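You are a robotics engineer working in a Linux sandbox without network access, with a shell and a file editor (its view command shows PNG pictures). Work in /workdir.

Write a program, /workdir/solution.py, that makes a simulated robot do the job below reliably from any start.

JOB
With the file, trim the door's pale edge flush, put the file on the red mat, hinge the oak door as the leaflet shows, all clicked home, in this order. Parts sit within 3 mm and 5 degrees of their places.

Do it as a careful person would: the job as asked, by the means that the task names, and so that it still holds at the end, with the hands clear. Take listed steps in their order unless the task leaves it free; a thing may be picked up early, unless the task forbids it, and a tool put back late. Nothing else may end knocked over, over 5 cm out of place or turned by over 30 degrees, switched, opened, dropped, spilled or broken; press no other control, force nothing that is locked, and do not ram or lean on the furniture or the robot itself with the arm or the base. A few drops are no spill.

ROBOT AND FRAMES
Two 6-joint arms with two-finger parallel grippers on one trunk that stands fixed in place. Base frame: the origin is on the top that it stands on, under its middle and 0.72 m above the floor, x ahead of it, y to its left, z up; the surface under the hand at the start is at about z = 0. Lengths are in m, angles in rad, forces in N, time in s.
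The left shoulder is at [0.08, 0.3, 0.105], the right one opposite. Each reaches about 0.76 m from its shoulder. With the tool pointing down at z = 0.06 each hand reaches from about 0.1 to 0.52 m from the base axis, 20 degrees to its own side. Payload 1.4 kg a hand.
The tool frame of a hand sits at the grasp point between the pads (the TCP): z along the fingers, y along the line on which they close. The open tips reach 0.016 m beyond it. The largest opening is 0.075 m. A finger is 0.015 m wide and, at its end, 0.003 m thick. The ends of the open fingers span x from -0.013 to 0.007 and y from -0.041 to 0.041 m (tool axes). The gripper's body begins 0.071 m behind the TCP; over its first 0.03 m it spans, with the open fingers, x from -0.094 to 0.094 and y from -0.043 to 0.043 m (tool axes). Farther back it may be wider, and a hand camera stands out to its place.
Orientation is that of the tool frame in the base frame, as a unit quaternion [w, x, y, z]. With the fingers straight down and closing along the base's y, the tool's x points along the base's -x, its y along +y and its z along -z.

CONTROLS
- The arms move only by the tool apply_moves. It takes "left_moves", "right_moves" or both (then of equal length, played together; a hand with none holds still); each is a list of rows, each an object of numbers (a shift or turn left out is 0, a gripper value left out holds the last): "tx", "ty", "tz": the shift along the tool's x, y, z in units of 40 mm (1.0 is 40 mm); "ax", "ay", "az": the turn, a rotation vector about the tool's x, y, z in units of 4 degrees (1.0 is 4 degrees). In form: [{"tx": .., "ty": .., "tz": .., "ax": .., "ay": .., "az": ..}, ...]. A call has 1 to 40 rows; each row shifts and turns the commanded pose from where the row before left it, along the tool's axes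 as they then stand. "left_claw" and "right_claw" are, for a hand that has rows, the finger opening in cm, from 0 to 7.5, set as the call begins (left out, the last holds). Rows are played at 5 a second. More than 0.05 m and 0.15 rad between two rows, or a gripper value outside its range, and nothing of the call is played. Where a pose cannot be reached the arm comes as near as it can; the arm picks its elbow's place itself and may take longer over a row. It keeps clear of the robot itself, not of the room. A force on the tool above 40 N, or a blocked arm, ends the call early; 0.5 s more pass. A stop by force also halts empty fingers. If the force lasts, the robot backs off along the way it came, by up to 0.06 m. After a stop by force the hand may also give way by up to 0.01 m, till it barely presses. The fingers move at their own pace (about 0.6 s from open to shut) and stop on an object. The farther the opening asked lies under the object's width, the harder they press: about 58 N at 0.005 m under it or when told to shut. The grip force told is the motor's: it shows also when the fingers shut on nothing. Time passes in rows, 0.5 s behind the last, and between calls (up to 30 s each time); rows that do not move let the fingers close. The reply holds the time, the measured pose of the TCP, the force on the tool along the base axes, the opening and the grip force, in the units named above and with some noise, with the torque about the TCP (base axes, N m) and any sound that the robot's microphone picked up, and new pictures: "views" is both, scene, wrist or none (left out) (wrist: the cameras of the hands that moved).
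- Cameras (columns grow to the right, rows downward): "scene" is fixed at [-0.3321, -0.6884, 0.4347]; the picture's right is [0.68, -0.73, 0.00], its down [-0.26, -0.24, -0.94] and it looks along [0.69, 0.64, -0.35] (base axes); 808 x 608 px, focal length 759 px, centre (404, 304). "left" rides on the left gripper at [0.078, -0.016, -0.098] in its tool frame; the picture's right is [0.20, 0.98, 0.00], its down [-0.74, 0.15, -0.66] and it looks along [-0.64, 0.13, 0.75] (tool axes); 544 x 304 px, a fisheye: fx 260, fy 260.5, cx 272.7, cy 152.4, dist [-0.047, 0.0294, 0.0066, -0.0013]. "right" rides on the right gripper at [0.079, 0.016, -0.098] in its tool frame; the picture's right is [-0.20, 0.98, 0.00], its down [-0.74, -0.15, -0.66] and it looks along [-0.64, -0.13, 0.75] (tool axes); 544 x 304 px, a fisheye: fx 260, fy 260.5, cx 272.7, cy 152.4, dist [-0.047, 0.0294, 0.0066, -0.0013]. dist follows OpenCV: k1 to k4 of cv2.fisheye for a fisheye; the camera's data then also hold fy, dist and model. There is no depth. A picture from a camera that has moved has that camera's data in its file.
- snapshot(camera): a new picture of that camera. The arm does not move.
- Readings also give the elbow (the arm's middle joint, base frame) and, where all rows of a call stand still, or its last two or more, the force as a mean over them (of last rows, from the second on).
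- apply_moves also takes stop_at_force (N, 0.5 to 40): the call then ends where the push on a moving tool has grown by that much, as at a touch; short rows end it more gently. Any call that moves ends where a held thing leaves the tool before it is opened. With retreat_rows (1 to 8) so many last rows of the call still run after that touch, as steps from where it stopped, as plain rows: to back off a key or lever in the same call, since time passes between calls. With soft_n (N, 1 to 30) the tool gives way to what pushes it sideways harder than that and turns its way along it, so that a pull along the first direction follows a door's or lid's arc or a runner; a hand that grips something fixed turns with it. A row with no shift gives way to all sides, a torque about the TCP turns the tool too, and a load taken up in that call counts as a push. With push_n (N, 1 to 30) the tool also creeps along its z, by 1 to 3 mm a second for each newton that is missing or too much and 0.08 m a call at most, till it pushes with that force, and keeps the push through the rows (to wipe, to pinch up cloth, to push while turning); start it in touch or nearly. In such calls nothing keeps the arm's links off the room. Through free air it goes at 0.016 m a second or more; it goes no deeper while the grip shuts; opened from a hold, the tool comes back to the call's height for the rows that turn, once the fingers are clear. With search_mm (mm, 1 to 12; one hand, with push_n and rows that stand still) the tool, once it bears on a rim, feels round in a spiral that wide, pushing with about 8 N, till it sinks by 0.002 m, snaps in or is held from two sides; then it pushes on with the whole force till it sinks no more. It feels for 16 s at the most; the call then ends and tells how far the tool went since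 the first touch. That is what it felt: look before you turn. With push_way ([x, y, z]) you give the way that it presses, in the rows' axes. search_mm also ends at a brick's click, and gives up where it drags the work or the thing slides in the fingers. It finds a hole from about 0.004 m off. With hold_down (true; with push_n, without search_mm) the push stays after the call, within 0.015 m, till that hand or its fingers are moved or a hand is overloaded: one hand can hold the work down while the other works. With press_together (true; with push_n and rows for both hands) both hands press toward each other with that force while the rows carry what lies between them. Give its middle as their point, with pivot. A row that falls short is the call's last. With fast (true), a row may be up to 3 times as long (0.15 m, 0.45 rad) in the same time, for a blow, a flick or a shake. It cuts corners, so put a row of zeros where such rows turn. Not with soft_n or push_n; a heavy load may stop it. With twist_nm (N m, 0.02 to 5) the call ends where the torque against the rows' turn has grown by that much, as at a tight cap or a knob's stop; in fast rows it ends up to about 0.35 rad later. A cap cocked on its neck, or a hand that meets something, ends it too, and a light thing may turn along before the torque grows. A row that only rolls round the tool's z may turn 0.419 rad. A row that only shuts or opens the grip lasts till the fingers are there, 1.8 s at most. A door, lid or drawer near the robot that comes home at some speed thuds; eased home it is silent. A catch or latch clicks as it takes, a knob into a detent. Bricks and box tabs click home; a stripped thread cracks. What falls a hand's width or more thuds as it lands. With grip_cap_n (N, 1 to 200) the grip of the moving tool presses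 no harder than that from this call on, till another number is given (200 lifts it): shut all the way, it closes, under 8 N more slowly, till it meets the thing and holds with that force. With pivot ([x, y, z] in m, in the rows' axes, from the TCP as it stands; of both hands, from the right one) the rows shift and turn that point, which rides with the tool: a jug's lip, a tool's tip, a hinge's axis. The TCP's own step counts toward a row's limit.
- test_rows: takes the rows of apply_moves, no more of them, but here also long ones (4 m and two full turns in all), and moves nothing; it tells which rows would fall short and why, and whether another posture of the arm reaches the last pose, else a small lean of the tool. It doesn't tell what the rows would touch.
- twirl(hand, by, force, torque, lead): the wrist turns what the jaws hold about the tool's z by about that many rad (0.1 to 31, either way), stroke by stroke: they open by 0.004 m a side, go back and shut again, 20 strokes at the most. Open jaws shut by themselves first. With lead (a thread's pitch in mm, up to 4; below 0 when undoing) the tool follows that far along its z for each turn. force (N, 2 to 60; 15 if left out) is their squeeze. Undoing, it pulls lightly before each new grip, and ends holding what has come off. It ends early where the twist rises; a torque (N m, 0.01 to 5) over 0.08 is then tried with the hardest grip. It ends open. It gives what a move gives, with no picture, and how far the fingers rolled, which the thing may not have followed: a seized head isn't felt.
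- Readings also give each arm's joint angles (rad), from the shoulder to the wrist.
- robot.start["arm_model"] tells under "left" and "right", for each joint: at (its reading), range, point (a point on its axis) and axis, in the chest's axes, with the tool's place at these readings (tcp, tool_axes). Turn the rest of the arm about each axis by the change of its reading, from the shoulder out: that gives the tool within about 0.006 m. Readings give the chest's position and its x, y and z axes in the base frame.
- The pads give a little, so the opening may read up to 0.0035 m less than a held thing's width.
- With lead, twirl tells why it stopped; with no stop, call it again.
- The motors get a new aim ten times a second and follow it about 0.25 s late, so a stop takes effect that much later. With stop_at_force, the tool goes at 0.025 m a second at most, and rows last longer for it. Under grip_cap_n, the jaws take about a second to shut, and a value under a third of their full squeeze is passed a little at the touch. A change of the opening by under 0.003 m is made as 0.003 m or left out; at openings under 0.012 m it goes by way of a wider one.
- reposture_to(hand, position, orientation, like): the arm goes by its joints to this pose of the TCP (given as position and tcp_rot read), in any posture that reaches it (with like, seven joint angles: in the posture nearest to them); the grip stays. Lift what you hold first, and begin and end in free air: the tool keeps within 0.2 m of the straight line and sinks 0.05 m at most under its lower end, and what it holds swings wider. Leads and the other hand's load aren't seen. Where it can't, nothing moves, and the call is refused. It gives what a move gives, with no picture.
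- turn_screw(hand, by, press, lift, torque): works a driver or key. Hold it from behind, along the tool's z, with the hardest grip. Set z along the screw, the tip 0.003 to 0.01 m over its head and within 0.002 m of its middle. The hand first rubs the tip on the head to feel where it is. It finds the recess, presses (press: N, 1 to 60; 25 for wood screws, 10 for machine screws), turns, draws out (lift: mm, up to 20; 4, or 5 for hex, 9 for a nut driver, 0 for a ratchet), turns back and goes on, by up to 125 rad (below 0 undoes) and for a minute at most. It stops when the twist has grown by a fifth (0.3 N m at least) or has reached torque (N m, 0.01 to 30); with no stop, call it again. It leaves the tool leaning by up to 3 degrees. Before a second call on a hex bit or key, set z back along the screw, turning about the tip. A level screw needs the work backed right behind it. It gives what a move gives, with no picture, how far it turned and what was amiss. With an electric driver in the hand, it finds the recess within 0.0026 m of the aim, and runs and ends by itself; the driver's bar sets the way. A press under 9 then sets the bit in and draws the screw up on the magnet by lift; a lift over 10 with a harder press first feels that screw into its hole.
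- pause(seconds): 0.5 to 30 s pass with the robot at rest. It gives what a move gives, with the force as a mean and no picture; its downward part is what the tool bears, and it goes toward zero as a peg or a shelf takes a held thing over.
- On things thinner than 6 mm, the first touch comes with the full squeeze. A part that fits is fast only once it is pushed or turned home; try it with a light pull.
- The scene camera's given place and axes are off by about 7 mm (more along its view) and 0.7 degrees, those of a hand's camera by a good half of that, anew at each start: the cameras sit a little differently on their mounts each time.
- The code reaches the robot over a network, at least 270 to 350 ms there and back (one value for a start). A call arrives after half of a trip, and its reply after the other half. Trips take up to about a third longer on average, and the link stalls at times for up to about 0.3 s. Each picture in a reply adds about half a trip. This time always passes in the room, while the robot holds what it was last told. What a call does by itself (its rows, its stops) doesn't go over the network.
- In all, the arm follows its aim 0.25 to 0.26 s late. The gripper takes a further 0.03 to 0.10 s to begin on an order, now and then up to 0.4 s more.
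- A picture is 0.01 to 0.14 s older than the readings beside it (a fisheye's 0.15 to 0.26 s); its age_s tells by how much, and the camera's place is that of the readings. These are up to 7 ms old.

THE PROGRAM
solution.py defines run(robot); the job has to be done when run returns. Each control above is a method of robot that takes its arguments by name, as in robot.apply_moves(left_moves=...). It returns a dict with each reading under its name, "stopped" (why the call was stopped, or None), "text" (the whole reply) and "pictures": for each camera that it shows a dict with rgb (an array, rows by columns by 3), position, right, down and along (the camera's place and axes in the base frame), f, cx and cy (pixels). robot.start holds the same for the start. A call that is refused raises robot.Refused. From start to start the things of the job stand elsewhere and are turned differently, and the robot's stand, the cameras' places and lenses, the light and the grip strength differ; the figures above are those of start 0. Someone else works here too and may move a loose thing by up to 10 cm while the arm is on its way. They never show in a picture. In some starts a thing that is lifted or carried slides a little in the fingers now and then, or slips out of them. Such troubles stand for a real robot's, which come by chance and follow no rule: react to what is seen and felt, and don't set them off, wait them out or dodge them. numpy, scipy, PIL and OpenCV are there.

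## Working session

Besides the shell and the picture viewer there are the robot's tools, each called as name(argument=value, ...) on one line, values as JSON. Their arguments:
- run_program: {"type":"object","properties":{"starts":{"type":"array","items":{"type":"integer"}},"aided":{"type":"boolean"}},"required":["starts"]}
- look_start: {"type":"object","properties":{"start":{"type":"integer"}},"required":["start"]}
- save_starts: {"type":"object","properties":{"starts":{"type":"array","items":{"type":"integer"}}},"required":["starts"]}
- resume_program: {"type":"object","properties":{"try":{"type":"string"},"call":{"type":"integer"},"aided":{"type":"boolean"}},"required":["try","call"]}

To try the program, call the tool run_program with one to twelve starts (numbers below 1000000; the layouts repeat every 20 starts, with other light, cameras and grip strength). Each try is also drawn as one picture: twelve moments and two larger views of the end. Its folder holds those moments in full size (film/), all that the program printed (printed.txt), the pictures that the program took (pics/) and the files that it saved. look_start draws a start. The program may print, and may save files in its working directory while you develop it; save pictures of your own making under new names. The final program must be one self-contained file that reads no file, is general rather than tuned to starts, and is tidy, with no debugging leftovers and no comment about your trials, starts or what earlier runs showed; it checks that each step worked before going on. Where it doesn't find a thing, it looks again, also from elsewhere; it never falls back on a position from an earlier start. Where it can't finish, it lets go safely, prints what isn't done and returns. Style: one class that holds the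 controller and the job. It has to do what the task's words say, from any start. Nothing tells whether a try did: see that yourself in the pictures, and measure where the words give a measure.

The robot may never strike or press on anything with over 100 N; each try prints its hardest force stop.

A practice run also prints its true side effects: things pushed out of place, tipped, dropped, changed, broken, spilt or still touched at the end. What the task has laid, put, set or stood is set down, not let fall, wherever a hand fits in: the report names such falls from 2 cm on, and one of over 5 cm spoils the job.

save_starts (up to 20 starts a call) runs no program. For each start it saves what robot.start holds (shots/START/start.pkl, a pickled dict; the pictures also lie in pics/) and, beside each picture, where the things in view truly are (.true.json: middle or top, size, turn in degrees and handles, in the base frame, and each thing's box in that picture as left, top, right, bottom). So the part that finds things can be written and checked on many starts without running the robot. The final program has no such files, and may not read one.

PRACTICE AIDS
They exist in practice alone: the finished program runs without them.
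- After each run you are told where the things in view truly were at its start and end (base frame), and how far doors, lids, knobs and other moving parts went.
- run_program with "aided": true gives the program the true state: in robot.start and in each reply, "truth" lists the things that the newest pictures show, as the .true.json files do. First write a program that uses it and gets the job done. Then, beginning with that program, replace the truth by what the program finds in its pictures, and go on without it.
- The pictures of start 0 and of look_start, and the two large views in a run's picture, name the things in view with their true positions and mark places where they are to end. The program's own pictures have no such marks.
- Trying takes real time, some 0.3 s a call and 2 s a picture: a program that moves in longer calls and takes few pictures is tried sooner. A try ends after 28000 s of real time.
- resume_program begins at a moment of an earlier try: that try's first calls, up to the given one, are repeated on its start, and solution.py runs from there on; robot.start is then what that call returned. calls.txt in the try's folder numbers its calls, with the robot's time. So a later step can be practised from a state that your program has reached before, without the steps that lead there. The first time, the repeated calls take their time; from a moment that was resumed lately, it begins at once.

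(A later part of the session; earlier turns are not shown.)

```bash
cd /workdir; ls dev dev/src runs | head -150; wc -l dev/src/*.py
```

```text
dev:
__pycache__
band.py
build.sh
cal.pkl
cam.py
ctl.py
cv.py
dims.py
ds.py
exp.py
fits.pkl
fitv.py
h.txt
job.py
job_old.py
kin.py
mont.py
ov.py
plot.py
rep.py
src
sub.py
sv.py
t1.py
t10.py
t11.py
t12.py
t13.py
t14.py
t15.py
t16.py
t17.py
t18.py
t19.py
t2.py
t20.py
t21.py
t22.py
t23.py
t24.py
t25.py
t3.py
t4.py
t5.py
t6.py
t7.py
t8.py
t9.py
trk0.py
tv.py
util.py
views.pkl

dev/src:
00_head.py
10_geometry.py
20_pictures.py
30_shapes.py
40_arms.py
45_moves.py
47_room.py
50_sight.py
60_parts.py
70_handling.py
80_job.py

runs:
002_start0
004_start1
004_start26
004_start6
005_start26
006_start26
007_start26
007_start46
008_start26
008_start46
009_start26
009_start46
010_start26
010_start46
010_start66
011_start26
011_start46
011_start66
012_start26
012_start46
012_start66
013_start26
013_start46
014_start26
014_start46
015_start26
015_start46
015_start66
016_start46
017_start46
018_start46
019_start46
020_start46
021_start46
022_start100
022_start105
022_start107
022_start110
022_start112
022_start113
022_start114
022_start116
022_start117
022_start119
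023_start24
023_start26
024_start26
025_start26
   62 dev/src/00_head.py
  115 dev/src/10_geometry.py
  163 dev/src/20_pictures.py
  344 dev/src/30_shapes.py
  131 dev/src/40_arms.py
   76 dev/src/45_moves.py
  104 dev/src/47_room.py
  128 dev/src/50_sight.py
  141 dev/src/60_parts.py
  210 dev/src/70_handling.py
  176 dev/src/80_job.py
 1650 total
```

```bash
cd /workdir/dev/src; cat 00_head.py 10_geometry.py 20_pictures.py
```

```text
"""Files the oak door's edge band flush, puts the file back and fits hinges, pins and covers.

All places are in the board's frame: its origin lies on the table under the board's middle,
x points away from the robot and y to its left. Lengths are in m.
"""
from types import SimpleNamespace as Record

import cv2
import numpy as np
from scipy.spatial.transform import Rotation

HANDS = ("left", "right")
EX, EY, EZ = np.eye(3)

# The job board and what is fixed on it.
BOARD_HALF, BOARD_TOP = (0.175, 0.43), 0.018
MAT_Y, MAT_HALF, MAT_TOP = -0.305, (0.17, 0.118), 0.0205
DOOR_X, DOOR_HALF, DOOR_TOP = -0.05, (0.1, 0.15), 0.05
CUP_X, CUP_Y, CUP_RADIUS = 0.0275, 0.085, 0.0176
HOLE_X, HOLE_Y, HOLE_RADIUS = 0.018, 0.024, 0.00255
HOLDERS = {"hinge": ((-0.12, 0.235), (-0.12, 0.335)),
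           "pin": ((0, 0.21), (0, 0.255), (0, 0.3), (0, 0.345)),
           "cover": ((0.075, 0.235), (0.075, 0.285))}
BOARD_BOX = ((-0.175, -0.43, 0), (0.175, 0.43, BOARD_TOP))
DOOR_BOX = ((-0.15, -0.15, 0.032), (0.05, 0.15, DOOR_TOP))
EDGE_X = DOOR_X - DOOR_HALF[0]

# Where the hands look for loose things: first, and then if something is still missing.
NEAR_SPOTS = ((-0.2, -0.04), (-0.2, 0.15), (-0.2, 0.33), (-0.12, 0.46), (0.04, 0.46), (-0.04, 0.28))
FAR_SPOTS = ((0.08, 0.3), (0.06, 0.58), (-0.12, 0.58), (-0.3, 0.14), (-0.07, 0.08), (0.1, 0.08), (0.1, -0.12),
             (-0.07, -0.12), (-0.22, -0.2), (-0.05, -0.32), (-0.2, -0.45))

# Level places where a part can be set down to take it anew.
RESTING_SPOTS = ((-0.09, 0.09), (-0.09, 0), (-0.09, -0.09), (-0.04, 0.04), (-0.055, 0.2), (-0.05, 0.29), (-0.045, 0.385),
                 (0.05, 0.385), (-0.125, 0.285))

# Maps of heights cover this part of the table, a cell for each millimetre.
MAP_CORNER, MAP_SIZE = np.array([-0.55, -0.75]), (1000, 1600)

# On a hinge, from its cup's middle at the flange's underside: the flange's top and the cover's slot.
FLANGE_TOP, SLOT_X, ARM_TOP = 0.003, 0.0392, 0.022

# On the file, from its middle towards its tip: where it is held, and where its weight acts.
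FILE_GRIP, FILE_BALANCE = -0.03, -0.035

# The gripper in the tool frame: sections (z, x from, x to, thickness) of a finger, and the
# corner of the fingertips that the hand's camera sees.
FINGER = ((0.016, -0.003, 0.006, 0.003), (-0.005, -0.02, 0.006, 0.008), (-0.043, -0.054, 0.006, 0.027),
          (-0.072, -0.085, 0.006, 0.016))
TIP = np.array([0.006, 0.0, 0.016])

# How much wider than a part the fingers open, and the ways in which a held part can shift and turn.
FINGER_ROOM, IN_FINGERS = 0.009, np.array([1, 0, 1, 0, 1, 0])

# The joints: the masses that they carry (kg), their motors' stiffness (N m / rad), the sag of the middle
# four that readings miss (rad / N m), how far friction lets them trail their aim, and half the first one's play.
LINK_MASSES = np.array([1.47, 0.98, 0.47, 0.4, 0.6])
STIFFNESS = np.array([80.0, 80.0, 80.0, 10.0, 10.0, 10.0])
SAG = np.array([0.001, 0.0027, 0.014, 0.03])
TRAIL = np.radians([0.18, 0.5, 0.5, 0.22, 0.27, 0.22])
PLAY = np.radians(0.12)


# ---------------------------------------------------------------------- geometry
# These take single vectors and poses (4 x 4 matrices) or whole arrays of them.


def turn(vector):
    """Rotation matrix of a rotation vector."""
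    vector = np.asarray(vector, float)
    return Rotation.from_rotvec(vector.reshape(-1, 3)).as_matrix().reshape(vector.shape + (3,))


def turn_about(axis, degrees):
    return turn(np.radians(degrees)[..., None] * np.asarray(axis))


def turn_vector(matrix):
    return Rotation.from_matrix(matrix.reshape(-1, 3, 3)).as_rotvec().reshape(matrix.shape[:-1])


def length(vector):
    return np.linalg.norm(vector, axis=-1)


def unit(vector):
    return np.asarray(vector) / (length(vector)[..., None] + 1e-12)


def wrapped(angle):
    return (angle + np.pi) % (2 * np.pi) - np.pi


def pose(position=(0, 0, 0), rotation=np.eye(3)):
    matrix = np.zeros(np.broadcast_shapes(np.shape(position)[:-1], rotation.shape[:-2]) + (4, 4))
    matrix[..., :3, :3], matrix[..., :3, 3], matrix[..., 3, 3] = rotation, position, 1
    return matrix


def inverse(frame):
    back = np.swapaxes(frame[..., :3, :3], -1, -2)
    return pose(-(back @ frame[..., :3, 3:])[..., 0], back)


def apply(frame, points):
    points = np.asarray(points)
    if points.ndim == 1:
        return frame[..., :3, :3] @ points + frame[..., :3, 3]
    return points @ np.swapaxes(frame[..., :3, :3], -1, -2) + frame[..., None, :3, 3]


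def nudged(frame, twist):
    """The frame shifted by twist[:3] and turned about its own origin by twist[3:]."""
    return pose(frame[..., :3, 3] + twist[..., :3], turn(twist[..., 3:]) @ frame[..., :3, :3])


def shifted(frame, shift):
    return pose(frame[..., :3, 3] + shift, frame[..., :3, :3])


def twist_between(first, second):
    rotation = second[..., :3, :3] @ np.swapaxes(first[..., :3, :3], -1, -2)
    return np.concatenate([second[..., :3, 3] - first[..., :3, 3], turn_vector(rotation)], -1)


def squared_up(axes):
    left, _, right = np.linalg.svd(np.asarray(axes, float))
    return left @ right


def heading(frame):
    """The way of a frame's x axis, seen from above (degrees)."""
    return np.degrees(np.arctan2(frame[..., 1, 0], frame[..., 0, 0]))


def tool_pose(position, yaw=0.0, pitch=0.0):
    """Fingers down, the camera looking along yaw, then leant forward by pitch (degrees)."""
    return pose(position, turn_about(EZ, yaw) @ turn_about(-EY, pitch) @ np.diag([-1.0, 1.0, -1.0]))


def backed_off(tool, distance):
    """The tool raised as steeply as the planes of its fingers allow."""
    closing = tool[..., :3, 1]
    return shifted(tool, distance * unit(EZ - closing[..., 2:] * closing))


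def combinations(*choices):
    """A flat array for each list of choices; together they run through all combinations."""
    return [grid.ravel() for grid in np.meshgrid(*choices, indexing="ij")]


def plane_grid(xs, ys, height):
    return np.stack(np.broadcast_arrays(xs[:, None], ys[None, :], height), -1)


def line(first, second, step):
    """Points and tangents along a straight edge."""
    first, second = np.array(first, float), np.array(second, float)
    count = max(1, round(length(second - first) / step))
    share = (np.arange(count) + 0.5) / count
    return first + share[:, None] * (second - first), np.tile(unit(second - first), (count, 1))


def ring(middle, radius, count):
    """Points and tangents round a level circle."""
    angle = np.arange(count) * 2 * np.pi / count
    return (np.asarray(middle) + radius * np.c_[np.cos(angle), np.sin(angle), 0 * angle],
            np.c_[-np.sin(angle), np.cos(angle), 0 * angle])


def box_entry(eye, rays, low, high):
    """After how many ray lengths each ray from eye enters the box; infinite where it passes by."""
    with np.errstate(all="ignore"):
        first, second = (np.array(low) - eye) / rays, (np.array(high) - eye) / rays
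    enter, leave = np.minimum(first, second).max(-1), np.maximum(first, second).min(-1)
    return np.where((enter < leave) & (leave > 0), enter, np.inf)


# ---------------------------------------------------------------------- pictures


def make_view(picture, frame=None):
    if frame is None:
        frame = pose(picture["position"], squared_up(np.array([picture[k] for k in ("right", "down", "along")]).T))
    return Record(rgb=picture["rgb"], frame=frame, dist=picture.get("dist"),
                  focal=np.array([picture["f"], picture.get("fy", picture["f"])]),
                  centre=np.array([picture["cx"], picture["cy"]]))


def project(view, points, frame=None):
    frame = view.frame if frame is None else frame
    local = (np.asarray(points, float) - frame[:3, 3]) @ frame[:3, :3]
    if view.dist is None:
        return local[..., :2] / np.maximum(local[..., 2:], 1e-3) * view.focal + view.centre
    radius = np.hypot(local[..., 0], local[..., 1]) + 1e-12
    angle = np.minimum(np.arctan2(radius, local[..., 2]), 1.5)
    bent = angle * np.polyval(np.r_[view.dist[::-1], 1], angle * angle)
    return local[..., :2] * (bent / radius)[..., None] * view.focal + view.centre


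def sample(image, pixels, border=0, mode=cv2.INTER_LINEAR):
    return cv2.remap(image, np.ascontiguousarray(pixels, np.float32), None, mode, borderValue=border)


def fill_hull(mask, view, points):
    outline = cv2.convexHull(np.round(project(view, points) * 16).astype(np.int32))
    cv2.fillConvexPoly(mask, outline, 1, shift=4)


def redness(rgb):
    """1 on the red mat, 0 on wood and everything else."""
    rgb = rgb.astype(np.float32) + 4
    ratio = (rgb[..., 0] - 2 * rgb[..., 1] + rgb[..., 2]) / rgb.sum(-1)
    return np.clip((ratio - 0.12) / 0.14, 0, 1)


def find_tip(view, guess):
    """The pixel at the very end of a dark finger, if it stands out from what is behind it."""
    corner, zoom = np.round(guess).astype(int) - 24, 4
    patch = view.rgb[corner[1]:corner[1] + 48, corner[0]:corner[0] + 48].astype(np.float32)
    patch = cv2.resize(patch, None, fx=zoom, fy=zoom, interpolation=cv2.INTER_CUBIC)
    root = patch[-12:].reshape(-1, 3)
    finger = np.median(root[root[:, 0] <= np.percentile(root[:, 0], 20)], 0)
    behind = np.median(patch[:30].reshape(-1, 3), 0) - finger
    if length(behind) < 40:
        return None
    dark = ((patch - finger) @ behind / (behind @ behind) < 0.5).astype(np.uint8)
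    _, labels, stats, _ = cv2.connectedComponentsWithStats(dark)
    if len(stats) < 2:
        return None
    rows, columns = np.nonzero(labels == 1 + stats[1:, cv2.CC_STAT_AREA].argmax())
    end = rows < rows.min() + 5
    if rows.min() < 8 or np.ptp(columns[end]) > 36:
        return None
    return (np.array([columns[end].mean(), rows.min()]) + 0.5) / zoom - 0.5 + corner


def board_edges(eye):
    """The edges of door, board and mat that show from eye: points, tangents and tints.

    A tint is the change of colour from an edge's left to its right; it is zero where any change will do.
    """
    near, far, side = DOOR_X - DOOR_HALF[0], DOOR_X + DOOR_HALF[0], DOOR_HALF[1]
    any_change, lighter, off_wood, off_red = np.zeros(3), np.ones(3) / 3, np.array([-1, 0, 1]), np.array([-0.5, 0.5, 0])
    edges = [(line((far, -side, DOOR_TOP), (far, side, DOOR_TOP), 0.004), any_change)]
    for sign in (1, -1):
        edges.append((line((near, sign * side, DOOR_TOP), (far, sign * side, DOOR_TOP), 0.004), any_change))
        edges.append((ring((CUP_X, sign * CUP_Y, DOOR_TOP), CUP_RADIUS, 24), any_change))
        edges += [(ring((HOLE_X, sign * CUP_Y + y, DOOR_TOP), HOLE_RADIUS, 8), lighter) for y in (HOLE_Y, -HOLE_Y)]
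    edges += [(ring((*middle, BOARD_TOP), HOLE_RADIUS, 8), lighter) for middle in HOLDERS["pin"]]
    x, y = BOARD_HALF
    corners = np.array([(x, -0.18, 0), (x, y, 0), (-x, y, 0), (-x, -0.18, 0)])
    for first, second in zip(corners, corners[1:]):
        outside = np.cross(unit(second - first), EZ) @ (eye - first) / eye[2]
        top = line(first + BOARD_TOP * EZ, second + BOARD_TOP * EZ, 0.005)
        edges += [(top, off_wood)] if outside < 0 else [(line(first, second, 0.005), off_wood)]
        edges += [(top, -lighter)] if outside > 0.15 else []
    corners = [(*np.add(corner, (0, MAT_Y)), MAT_TOP) for corner in rectangle(-MAT_HALF[0], *MAT_HALF)]
    edges += [(line(corners[i - 1], corners[i], 0.005), off_red) for i in range(4)]
    points, tangents, tints = (np.vstack(part) for part in zip(*[(*edge, edge[0] * 0 + tint) for edge, tint in edges]))
    entry = box_entry(eye, points - eye, (near - 0.015, -side - 0.015, 0), (far + 0.015, side + 0.015, 0.056))
    shown = (points[:, 2] == DOOR_TOP) | (entry > 0.985)
    return points[shown], tangents[shown], tints[shown]


def edge_profiles(view, frame, reach):
    """The board's edge points with their normals in the picture, their weights, and the colour change across each.

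    The change is sampled in half pixels out to reach; it is negative where the view is blocked.
    """
    points, tangents, tints = board_edges(frame[:3, 3])
    pixels = project(view, points, frame)
    stride = (project(view, points + tangents * 1e-4, frame) - pixels) * 40
    along = unit(stride)
    normals = np.c_[-along[:, 1], along[:, 0]]
    steps = np.arange(-reach - 0.5, reach + 0.75, 0.5)
    spots = pixels[:, None] + steps[None, :, None] * normals[:, None]
    colours = sum(sample(view.smooth, spots + k * along[:, None]) for k in (-1, 0, 1)) / 3
    change = (colours[:, 2:] - colours[:, :-2]) / (cv2.blur(colours, (21, 1))[:, 1:-1] + 12)
    change = np.where(tints.any(1)[:, None], (change @ tints[:, :, None])[..., 0].clip(0), length(change) / 3 ** 0.5)
    change[sample(view.blocked, spots, 1, cv2.INTER_NEAREST)[:, 1:-1] > 0] = -1e-6
    return points, normals, np.minimum(length(stride) / 4, 1), steps[1:-1], change


def strongest_edges(steps, change, spread):
    """Offset of the likeliest edge in each profile, and whether there is one."""
    rows = np.arange(len(change))
    best = (change * np.exp(-0.5 * (steps / spread) ** 2)).argmax(1)
    for _ in range(2):
        best = np.clip(best, 1, len(steps) - 2)
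        best += np.stack([change[rows, best + k] for k in (-1, 0, 1)], 1).argmax(1) - 1
    best = np.clip(best, 1, len(steps) - 2)
    before, peak, after = (change[rows, best + k] for k in (-1, 0, 1))
    offset = steps[best] + 0.25 * np.clip((before - after) / np.minimum(before - 2 * peak + after, -1e-9), -2, 2)
    return offset, (peak > 0.018) & (before >= 0) & (after >= 0) & (peak >= before) & (peak >= after)


def camera_slopes(view, frame, points, normals):
    """How far each edge point moves across its edge for a twist of the camera."""
    pixels = project(view, points, frame)
    shift = np.stack([((pixels - project(view, points + 1e-6 * axis, frame)) * normals).sum(1) / 1e-6
                      for axis in np.eye(3)], 1)
    return np.hstack([shift, np.cross(points - frame[:3, 3], shift)])


def fit_board(view, doubt, twist, reaches):
    """Moves the camera until the board's edges lie on those of the picture.

    Returns the camera's twist, its remaining doubt and the share of edge points that agree.
    """
    stiffness = np.linalg.inv(doubt)
    for reach in reaches:
        frame = nudged(view.frame, twist)
        points, normals, trust, steps, change = edge_profiles(view, frame, reach + 1)
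        offsets, found = strongest_edges(steps, change, reach)
        trust = trust * (change[:, len(steps) // 2] >= 0)
        slopes, begun = camera_slopes(view, frame, points, normals), twist
        for _ in range(5):
            miss = slopes @ (twist - begun) - offsets
            weights = 3 * found * trust / (1 + (5 * miss / reach) ** 2) ** 2
            normal = slopes.T @ (slopes * weights[:, None]) + stiffness
            twist = twist - np.linalg.solve(normal, slopes.T @ (weights * miss) + stiffness @ twist)
    agree = trust[found & (np.abs(miss) < 0.7)].sum() / max(trust.sum(), 20)
    return twist, np.linalg.inv(normal), agree


def rough_twists(view, doubt, random):
    """A few camera twists that lay the board's edges near strong edges of the picture."""
    points, normals, trust, steps, change = edge_profiles(view, view.frame, 60)
    slopes, root = camera_slopes(view, view.frame, points, normals), np.linalg.cholesky(doubt)
    strength = (trust[:, None] * change ** 2 / (change ** 2 + 0.05 ** 2)).astype(np.float32)
    draws = random.normal(size=(3000, 6))
    for blur, scatter in ((10, 0.3), (6, 0.15), (4, 0.07), (2, 0.03)):
        blurred = cv2.GaussianBlur(strength, (6 * blur + 1, 1), blur)
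        columns = np.clip((draws @ root.T @ slopes.T - steps[0]) * 2, 0, len(steps) - 1).astype(int)
        scores = blurred[np.arange(len(points)), columns].sum(1) - 0.3 * (draws ** 2).sum(1)
        best = draws[np.argsort(-scores)[:40]]
        draws = np.repeat(best, 40, 0) + scatter * random.normal(size=(1600, 6))
    return best[::10] @ root.T
```

```bash
cd /workdir/dev/src; cat 30_shapes.py
```

```text
# ---------------------------------------------------------------------- the shapes of things


def rectangle(x_from, x_to, half_width):
    return [(x_to, half_width), (x_from, half_width), (x_from, -half_width), (x_to, -half_width)]


def circle(radius, x=0.0, count=20):
    return ring((x, 0, 0), radius, count)[0][:, :2]


def prism(outline, low, high, shade=0, axes=np.eye(3)):
    """A convex solid along the third of axes; its shade is 1 if it is pale, -1 if it is dark and 0 if it mirrors."""
    bottom, top = (np.c_[outline, np.full(len(outline), z)] @ axes for z in (low, high))
    normals = np.vstack([unit(np.cross(np.roll(top, -1, 0) - top, axes[2])), axes[2], -axes[2]])
    edges = [line(rim[i - 1], rim[i], 0.002) for rim in (bottom, top) for i in range(len(rim))]
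    rims = sum(len(points) for points, _ in edges)
    edges += [line(first, second, 0.002) for first, second in zip(bottom, top)]
    points, tangents = (np.vstack(part) for part in zip(*edges))
    return Record(normals=normals, offsets=(normals * np.vstack([top, top[0], bottom[0]])).sum(1),
                  points=points, tangents=tangents, corners=np.vstack([bottom, top]), shade=shade,
                  sharp=(np.arange(len(points)) < rims) | (len(outline) < 12))


def front_of(solids, points, way):
    """For sight lines through points, along way to the eye: how far ahead the nearest surface is, and its shade."""
    ahead, shade = np.full(len(points), -np.inf), np.zeros(len(points))
    for solid in solids:
        slopes = solid.normals @ way + 1e-12
        steps = (solid.offsets - points @ solid.normals.T) / slopes
        enter, leave = steps[:, slopes < 0].max(1), steps[:, slopes > 0].min(1)
        nearer = (enter < leave) & (leave > ahead)
        ahead[nearer], shade[nearer] = leave[nearer], solid.shade
    return ahead, shade


def edge_table(solids, count, middle, radius):
    """For each way of looking, in steps of 10 degrees, count points within radius of middle on the edges that show.

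    A row holds the point, the way across the edge to its paler side, the length that it stands
    for (mm), and whether the paler side is known.
    """
    points, tangents = np.vstack([s.points for s in solids]), np.vstack([s.tangents for s in solids])
    near = length(points - middle) <= radius
    points, tangents, sharp = points[near], tangents[near], np.concatenate([solid.sharp for solid in solids])[near]
    table = np.zeros((19, 36, count, 8), np.float32)
    for row, column in np.ndindex(19, 36):
        way = turn_about(EZ, 10.0 * column) @ turn_about(EY, 10.0 * row + 0.1) @ EZ
        across = np.cross(tangents, way)
        (first, shade), (second, other) = (front_of(solids, points + side * 1e-4 * unit(across), way) for side in (1, -1))
        rim = np.minimum(first, second) < -0.01
        shown = (np.maximum(first, second) < np.where(sharp, 0.0008, 0.002)) & (sharp | rim)
        weights = 2 * length(across) * shown * np.where(rim | (shade != other), 1, np.where(shade < 0, 0.15, 0.6))
        picked = np.searchsorted(np.cumsum(weights), (np.arange(count) + 0.5) / count * weights.sum())
        table[row, column] = np.c_[points, unit(across) * np.where(shade < other, -1, 1)[:, None],
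                                   np.full(len(points), weights.sum() / count), shade != other][picked]
    return table


def make_grips(choices):
    """Tool poses on a part, with their widths and costs.

    A choice gives the line that the fingers close on, the width, the point between the pads, how far
    the tips reach beyond it, and a cost; the tool may stand at any angle round that line.
    """
    angles, frames = np.arange(0.0, 360.0, 4.0), []
    for closing, _, middle, depth, _ in choices:
        along = np.roll(closing, 1)
        rotations = turn_about(closing, angles) @ np.c_[np.cross(closing, along), closing, along]
        frames.append(pose(middle, rotations) @ pose((0.3 * depth - 0.0015, 0, depth - TIP[2])))
    widths, costs = (np.repeat([choice[i] for choice in choices], len(angles)) for i in (1, 4))
    return Record(frames=np.concatenate(frames), widths=widths, costs=costs)


def make_shape(name, solids, count, rests, turns, grips, focus=None):
    """A kind of thing, which looks the same in so many turns about z.

    The keys of rests are the angles about x in which it can lie, the values the cost of leaving it so on its way.
    Focus is the middle and radius of the piece that is sought in pictures, if that is not all of it.
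    """
    corners, costs = np.vstack([solid.corners for solid in solids]), list(rests.values())
    rests, twins = turn_about(EX, np.array(list(rests), float)), turn_about(EZ, np.arange(turns) * 360.0 / turns)
    middle, radius = focus or ((corners.min(0) + corners.max(0)) / 2, length(np.ptp(corners, axis=0)) / 2)
    return Record(name=name, solids=solids, table=edge_table(solids, count, middle, radius), corners=corners,
                  outline=np.vstack([corners] + [solid.points[::6] for solid in solids]),
                  middle=middle, radius=radius,
                  rests=rests, rest_costs=costs, ups=(rests[:, 2] @ twins).reshape(-1, 3), twins=pose(rotation=twins),
                  grips=make_grips(grips))


def make_shapes():
    """Each part's origin lies on the face that it is seated with."""
    flange = [(0.018, 0.017), (-0.001, 0.032), (-0.0185, 0.032), (-0.0185, -0.032), (-0.001, -0.032), (0.018, -0.017)]
    hinge = [prism(circle(0.017), -0.011, 0), prism(flange, 0, 0.0026),
             prism(rectangle(-0.0128, 0.011, 0.0104), 0.0026, FLANGE_TOP, -1),
             prism(rectangle(-0.0036, 0.0085, 0.006), FLANGE_TOP, 0.0126),
             prism(rectangle(0.0085, 0.069, 0.0075), 0.008, ARM_TOP - 0.0002),
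             prism(rectangle(SLOT_X - 0.0102, SLOT_X + 0.0105, 0.003), ARM_TOP - 0.0002, ARM_TOP),
             prism(circle(0.0035, 0.0635, 12), ARM_TOP - 0.0002, ARM_TOP)]
    hinge_grips = [(closing, 0.015, (x, 0, 0.016), 0.005, cost)
                   for closing in (EY, -EY) for x, cost in ((0.023, 0), (0.034, 0.5))]
    pin = [prism(circle(0.0065), 0, 0.0095, 1), prism(circle(0.0022, count=12), -0.0117, 0, 1)]
    pin_grips = [(EY, 0.013, (0, 0, 0.0055), depth, cost) for depth, cost in ((0.0035, 0), (0.0016, 0.4))]
    pin_grips += [(closing, 0.022, (0, 0, -0.001), 0.004, 2) for closing in (EZ, -EZ)]
    cover = [prism(rectangle(-0.0182, 0.0182, 0.0079), 0, 0.0073, -1),
             prism(rectangle(-0.01, 0.01, 0.0025), -0.0061, 0, -1)]
    cover_grips = [(closing, width, (0, 0, z), depth, cost + more)
                   for closing, width, cost in ((EY, 0.016, 0), (EX, 0.037, 0.4))
                   for z, depth, more in ((0.0042, 0.0024, 0), (0.0053, 0.0013, 0.5))]
    along_x = np.array([EY, EZ, EX])
    blade = [(0.1885, 0.0118), (-0.06, 0.0118), (-0.0746, 0.005), (-0.0746, -0.005), (-0.06, -0.0118), (0.1885, -0.0118)]
    file = [prism(blade, -0.0027, 0.0027), prism(circle(0.0065, count=12), -0.086, -0.0746, 1, along_x),
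            prism(circle(0.0095, count=12), -0.14, -0.086, -1, along_x),
            prism(circle(0.011, count=12), -0.1885, -0.14, -1, along_x)]
    file_grips = [(closing, 0.025, (FILE_GRIP, 0, 0), 0.004, 0) for closing in (EY, -EY)]
    return {"file": make_shape("file", file, 100, {0: 2}, 1, file_grips, (-0.06 * EX, 0.04)),
            "hinge": make_shape("hinge", hinge, 160, {0: 2}, 1, hinge_grips),
            "pin": make_shape("pin", pin, 50, {0: 2, 90: 2, 180: 2}, 24, pin_grips),
            "cover": make_shape("cover", cover, 64, {0: 2, 41: 5, 90: 2, 180: 2}, 2, cover_grips)}


def make_gripper():
    """Points on the outside of the shut gripper, and the side (1, -1 or 0) to which each one opens."""
    levels = np.array([16, 13, 10, 6, 1, -5, -13, -22, -32, -43, -57, -72]) / 1000
    z, share, outer, side = combinations(levels, (0, 0.5, 1), (0, 1), (1, -1))
    table = np.array(FINGER)[::-1].T
    back, front, thick = (np.interp(z, table[0], column) for column in table[1:])
    body = np.c_[tuple(combinations((-0.097, -0.06, -0.025, 0.014), (-0.047, 0, 0.047), (-0.068, -0.1)))]
    wrist = np.c_[tuple(combinations((-0.085, -0.005), (-0.04, 0.04), (-0.15, -0.22)))]
    ways = unit(np.c_[tuple(combinations(*[(-1, 0, 1)] * 3))])
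    camera = 0.022 * ways + (0.078, 0, -0.098) + 0.016 * np.sign(ways) * EY
    points = np.vstack([np.c_[back + share * (front - back), side * outer * thick, z], body, wrist, camera])
    return Record(points=points, sides=np.r_[side, np.zeros(len(points) - len(side))])


def map_cells(points):
    return (points[..., 1::-1] - MAP_CORNER[::-1]) * 1000


def height_under(heights, points):
    cells = np.clip(np.rint(map_cells(points)).astype(np.int32), 0, (MAP_SIZE[1] - 1, MAP_SIZE[0] - 1))
    return heights[cells[..., 1], cells[..., 0]]


def draw_level(heights, outline, height, middle=(0, 0)):
    cells = np.rint(map_cells(np.add(outline, middle)) * 16).astype(np.int32)
    cv2.fillConvexPoly(heights, cv2.convexHull(cells), height, shift=4)


def make_floor():
    """The heights of table, board and door. Holes are drawn wide, so that their parts fit in with ease."""
    floor = np.zeros(MAP_SIZE, np.float32)
    draw_level(floor, rectangle(-BOARD_HALF[0], *BOARD_HALF), BOARD_TOP)
    draw_level(floor, rectangle(-MAT_HALF[0], *MAT_HALF), MAT_TOP, (0, MAT_Y))
    for x, y in zip(*combinations((-0.1, 0.1), (-0.15, 0.15))):
        draw_level(floor, rectangle(-0.016, 0.016, 0.016), 0.041, (DOOR_X + x, y))
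    draw_level(floor, rectangle(-DOOR_HALF[0], *DOOR_HALF), DOOR_TOP, (DOOR_X, 0))
    for y in (CUP_Y, -CUP_Y):
        draw_level(floor, circle(CUP_RADIUS + 0.002), 0.038, (CUP_X, y))
    for middle in HOLDERS["hinge"]:
        draw_level(floor, circle(CUP_RADIUS + 0.002), 0.006, middle)
        draw_level(floor, rectangle(0.053, 0.063, 0.005), 0.026, middle)
    for middle in HOLDERS["pin"]:
        draw_level(floor, circle(0.004), 0.005, middle)
    for middle in HOLDERS["cover"]:
        draw_level(floor, rectangle(-0.012, 0.012, 0.004), 0.011, middle)
    return floor


def widened(heights, cells):
    return cv2.dilate(heights, cv2.getStructuringElement(cv2.MORPH_ELLIPSE, (2 * cells + 1,) * 2))


def gap_under(heights, points):
    return (points[..., 2] - height_under(heights, points)).min(-1)


def dropped(shape, frames, floor):
    """The part's poses, raised or lowered until it touches the floor."""
    return shifted(frames, -gap_under(floor, apply(frames, shape.corners))[..., None] * EZ)


def laid_file(shape, spot, yaw, floor):
    """The pose in which the file comes to rest over spot."""
    frames = pose(spot, turn_about(EZ, yaw) @ turn_about(EY, np.arange(-20, 20, 0.25)))
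    frames = shifted(frames, -gap_under(floor, apply(frames, shape.outline))[:, None] * EZ)
    return frames[apply(frames, FILE_BALANCE * EX)[:, 2].argmin()]


def filing_pose(y, yaw):
    """The file with its tip a little raised, touching the door's edge at y just beyond the fingers."""
    ahead = 0.006 + (0.004 + 0.003 * np.abs(np.sin(np.radians(yaw)))) / np.cos(np.radians(yaw))
    contact = np.stack(np.broadcast_arrays(FILE_GRIP + ahead, -0.0125 * np.sign(yaw), -0.003), -1)
    edge = np.stack(np.broadcast_arrays(EDGE_X, y, DOOR_TOP), -1)
    return pose(edge, turn_about(EZ, yaw) @ turn_about(EY, -3.5)) @ pose(-contact)


# ---------------------------------------------------------------------- fitting shapes to pictures


def make_window(view, spot, radius, boxes=(BOARD_BOX, DOOR_BOX)):
    """What a view shows round spot, as a plain camera would see it: edge maps at three blurs.

    A map holds the way to the paler side, as long as the edge is sure, and how far the sight reaches.
    """
    eye, focal = view.frame[:3, 3], 300.0
    along = unit(spot - eye)
    right = unit(np.cross(view.frame[:3, 1], along))
    frame = pose(eye, np.c_[right, np.cross(along, right), along])
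    half = int(min(focal * radius / length(spot - eye), 160)) + 6
    steps = np.arange(-half, half + 1) / focal
    rays = plane_grid(steps, steps, 1.0).transpose(1, 0, 2) @ frame[:3, :3].T
    pixels = project(view, eye + rays)
    colours = sample(view.rgb, pixels, mode=cv2.INTER_CUBIC).astype(np.float32)
    light = cv2.GaussianBlur(colours, (0, 0), 5) + 12
    reach = np.min([box_entry(eye, rays, *box) for box in boxes], 0).clip(0, 2) + 0.001 if boxes else 2
    free = 1 - cv2.dilate(sample(view.gripper, pixels, 1, cv2.INTER_NEAREST), np.ones((5, 5), np.uint8))
    maps = []
    for blur in (3.0, 1.7, 0.9):
        smooth = cv2.GaussianBlur(colours, (0, 0), blur)
        slope = (cv2.Scharr(smooth, -1, 1, 0) + 1j * cv2.Scharr(smooth, -1, 0, 1)) * (blur + 1) / 16 / light
        way = np.sqrt((slope ** 2).mean(-1))
        way *= np.where((way * slope[..., 2].conj()).real < 0, -1, 1) * free
        way /= cv2.dilate(np.abs(way), np.ones((int(3 * blur) | 3,) * 2, np.uint8)) + 0.05
        maps.append(np.dstack([way.real, way.imag, reach * free]).astype(np.float32))
    return Record(back=inverse(frame), focal=focal, half=half, maps=maps, colours=colours)


def edge_match(shape, window, frames, level):
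    """For each pose of the part: the length of its edges that the window confirms, and of those in sight (mm)."""
    local = (window.back @ frames).astype(np.float32)
    way = unit(-(apply(local, shape.middle)[:, None] @ local[:, :3, :3])[:, 0])
    rows = shape.table[np.rint(np.degrees(np.arccos(way[:, 2].clip(-1, 1))) / 10).astype(int),
                       np.rint(np.degrees(np.arctan2(way[:, 1], way[:, 0])) / 10).astype(int) % 36]
    rows = rows[:, ::1 if level else 2]
    points, across = apply(local, rows[..., :3]), rows[..., 3:6] @ local[:, :2, :3].transpose(0, 2, 1)
    found = sample(window.maps[level], points[..., :2] * (window.focal / points[..., 2:]) + window.half)
    along = found[..., 0] * across[..., 0] + found[..., 1] * across[..., 1]
    along = np.where(rows[..., 7] > 0, np.maximum(along, 0), np.abs(along))
    weights = rows[..., 6] * (points[..., 2] < found[..., 2]) * (1 if level else 2)
    return (weights * along ** 3 / (found[..., 0] ** 2 + found[..., 1] ** 2 + 1e-6)).sum(1), weights.sum(1)


def fit_score(shape, windows, frames, level):
    return sum(np.dot((1, -0.3), edge_match(shape, window, frames, level)) for window in windows)


def rest_cost(shape, frames, floor):
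    """Counts against poses that sink into the floor, float over it, lean or are upside down."""
    gap = gap_under(floor, apply(frames, shape.corners)) * 1000
    lean = np.degrees(np.arccos((frames[:, 2, :3] @ shape.ups.T).max(1).clip(-1, 1)))
    faults = 2 * np.clip(-gap - 1, 0, 8) + np.clip(gap - 1, 0, 6) + np.minimum(lean / 3, 3) + 2 * (frames[:, 2, 2] < -0.9)
    return shape.radius * 80 * faults


def fit_shape(shape, windows, frames, cost, random, freedom=np.ones(6), stages=((0, 40), (1, 14), (2, 5), (2, 2))):
    """Climbs from the best of these poses to the one that suits the windows; returns it and its score."""
    for stage, (level, keep) in enumerate(stages):
        scores = fit_score(shape, windows, frames, level) - cost(frames)
        best = np.argsort(-scores)[:keep]
        frames, scores, brood = frames[best], scores[best], 160 // len(best) + 4
        for _ in range(8):
            sizes = 0.003 * 0.55 ** stage * random.uniform(0.3, 1, (len(frames), brood, 1)) ** 2
            twists = random.normal(size=(len(frames), brood, 6)) * sizes * np.repeat([1, 1.2 / shape.radius], 3)
            twists[:, ::2] *= (1, 1, 0, 0, 0, 1)
            middles = frames @ pose(shape.middle)
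            tried = (nudged(middles[:, None], twists * freedom) @ pose(-shape.middle)).reshape(-1, 4, 4)
            results = (fit_score(shape, windows, tried, level) - cost(tried)).reshape(-1, brood)
            better = results.max(1) > scores
            frames[better] = tried[np.arange(len(frames)) * brood + results.argmax(1)][better]
            scores = np.maximum(scores, results.max(1))
    return frames[scores.argmax()], scores.max()


def rest_guesses(shape, rest, spot, spread, count, floor, random):
    """Poses in which the part might lie within spread of spot."""
    leans = random.normal(size=(count, 3)) * (0.28, 0.28, 0) * (random.random((count, 1)) < 0.5)
    rotations = turn_about(EZ, random.uniform(0, 360, count)) @ turn(leans) @ rest
    middles = spot + random.uniform(-spread, spread, (count, 3))
    return dropped(shape, pose(middles - rotations @ shape.middle, rotations), floor)


def levelled(shape, frame):
    """A fitted pose without the small lean that a fit leaves; a round part's y axis is laid level."""
    if len(shape.twins) > 2:
        side = unit(np.cross(frame[:3, 2], EZ))
        frame = pose(frame[:3, 3], np.c_[np.cross(side, frame[:3, 2]), side, frame[:3, 2]])
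    ups = shape.ups @ frame[:3, :3].T
    lean = np.cross(ups[ups[:, 2].argmax()], EZ)
    if length(lean) > 0.003 / (shape.radius + 0.004):
        return frame
    return nudged(frame @ pose(shape.middle), np.r_[0, 0, 0, lean]) @ pose(-shape.middle)


def in_sight(view, spots):
    """Whether neither the gripper nor the board hides these spots from the view."""
    eye, spots = view.frame[:3, 3], np.asarray(spots)
    hidden = sample(view.gripper, project(view, spots).reshape((1, 1, 2) if spots.ndim == 1 else (len(spots), -1, 2)),
                    1, cv2.INTER_NEAREST).reshape(spots.shape[:-1])
    return (hidden == 0) & unblocked(eye, spots)


def unblocked(eyes, spots):
    return np.minimum(box_entry(eyes, spots - eyes, *BOARD_BOX), box_entry(eyes, spots - eyes, *DOOR_BOX)) > 1


def grid_colours(view, grid):
    """The logarithms of the colours that the view shows on a grid, and where it shows them."""
    colours = np.log(cv2.GaussianBlur(sample(view.smooth, project(view, grid)), (0, 0), 1.1) + 12)
    return colours, in_sight(view, grid) & (length(grid - view.frame[:3, 3]) < 0.42)


def file_marks(view, grid):
    """How much darker, and how much greyer, than both its sides each point of the grid is; and whether it shows."""
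    colours, seen = grid_colours(view, grid)
    disc = cv2.getStructuringElement(cv2.MORPH_ELLIPSE, (19, 19))
    marks = [cv2.morphologyEx(image * seen, cv2.MORPH_BLACKHAT, disc)
             for image in (colours[..., 0], colours[..., 0] - colours[..., 2])]
    return np.dstack([marks[0].clip(0, 1), (2 * marks[1]).clip(0, 1), np.ones(seen.shape, np.float32)]) * seen[..., None]


def ridge_heights(view, ys):
    """How much paler than the door's top the strip above its near edge is at each of ys, and whether that shows."""
    zs = np.arange(0.0505, 0.06, 0.0005)
    grid = np.stack(np.broadcast_arrays(EDGE_X, ys[:, None], zs), -1)
    light = np.log(cv2.blur(sample(view.smooth, project(view, grid))[..., 1], (1, 5)) + 8)
    seen = cv2.erode(np.uint8(in_sight(view, grid).all(1))[:, None], np.ones((9, 1)))[:, 0] > 0
    return light[:, zs < 0.0532].max(1) - np.median(light[:, zs > 0.0552], 1), seen


def blobs(view, grid, shade):
    """Small pale or dark patches on the grid that are less brown than wood, as (strength, spot)."""
    colours, seen = grid_colours(view, grid)
    image = shade * (colours[..., 2] if shade > 0 else colours.mean(2))
    around = np.maximum(*(cv2.morphologyEx(image, cv2.MORPH_OPEN, np.ones(size)) for size in ((27, 1), (1, 27))))
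    if seen.sum() < 100:
        return []
    brown = colours[..., 0] - colours[..., 2]
    neutral = np.clip((max(np.percentile(brown[seen], 90), 0.45) - brown - 0.06) / 0.1, 0, 1)
    strength = cv2.GaussianBlur((image - around) * neutral * cv2.erode(np.uint8(seen), None), (0, 0), 2 - shade / 2)
    peaks = (strength == cv2.dilate(strength, np.ones((9, 9)))) & (strength > 0.08)
    return list(zip(strength[peaks], grid[peaks]))
```

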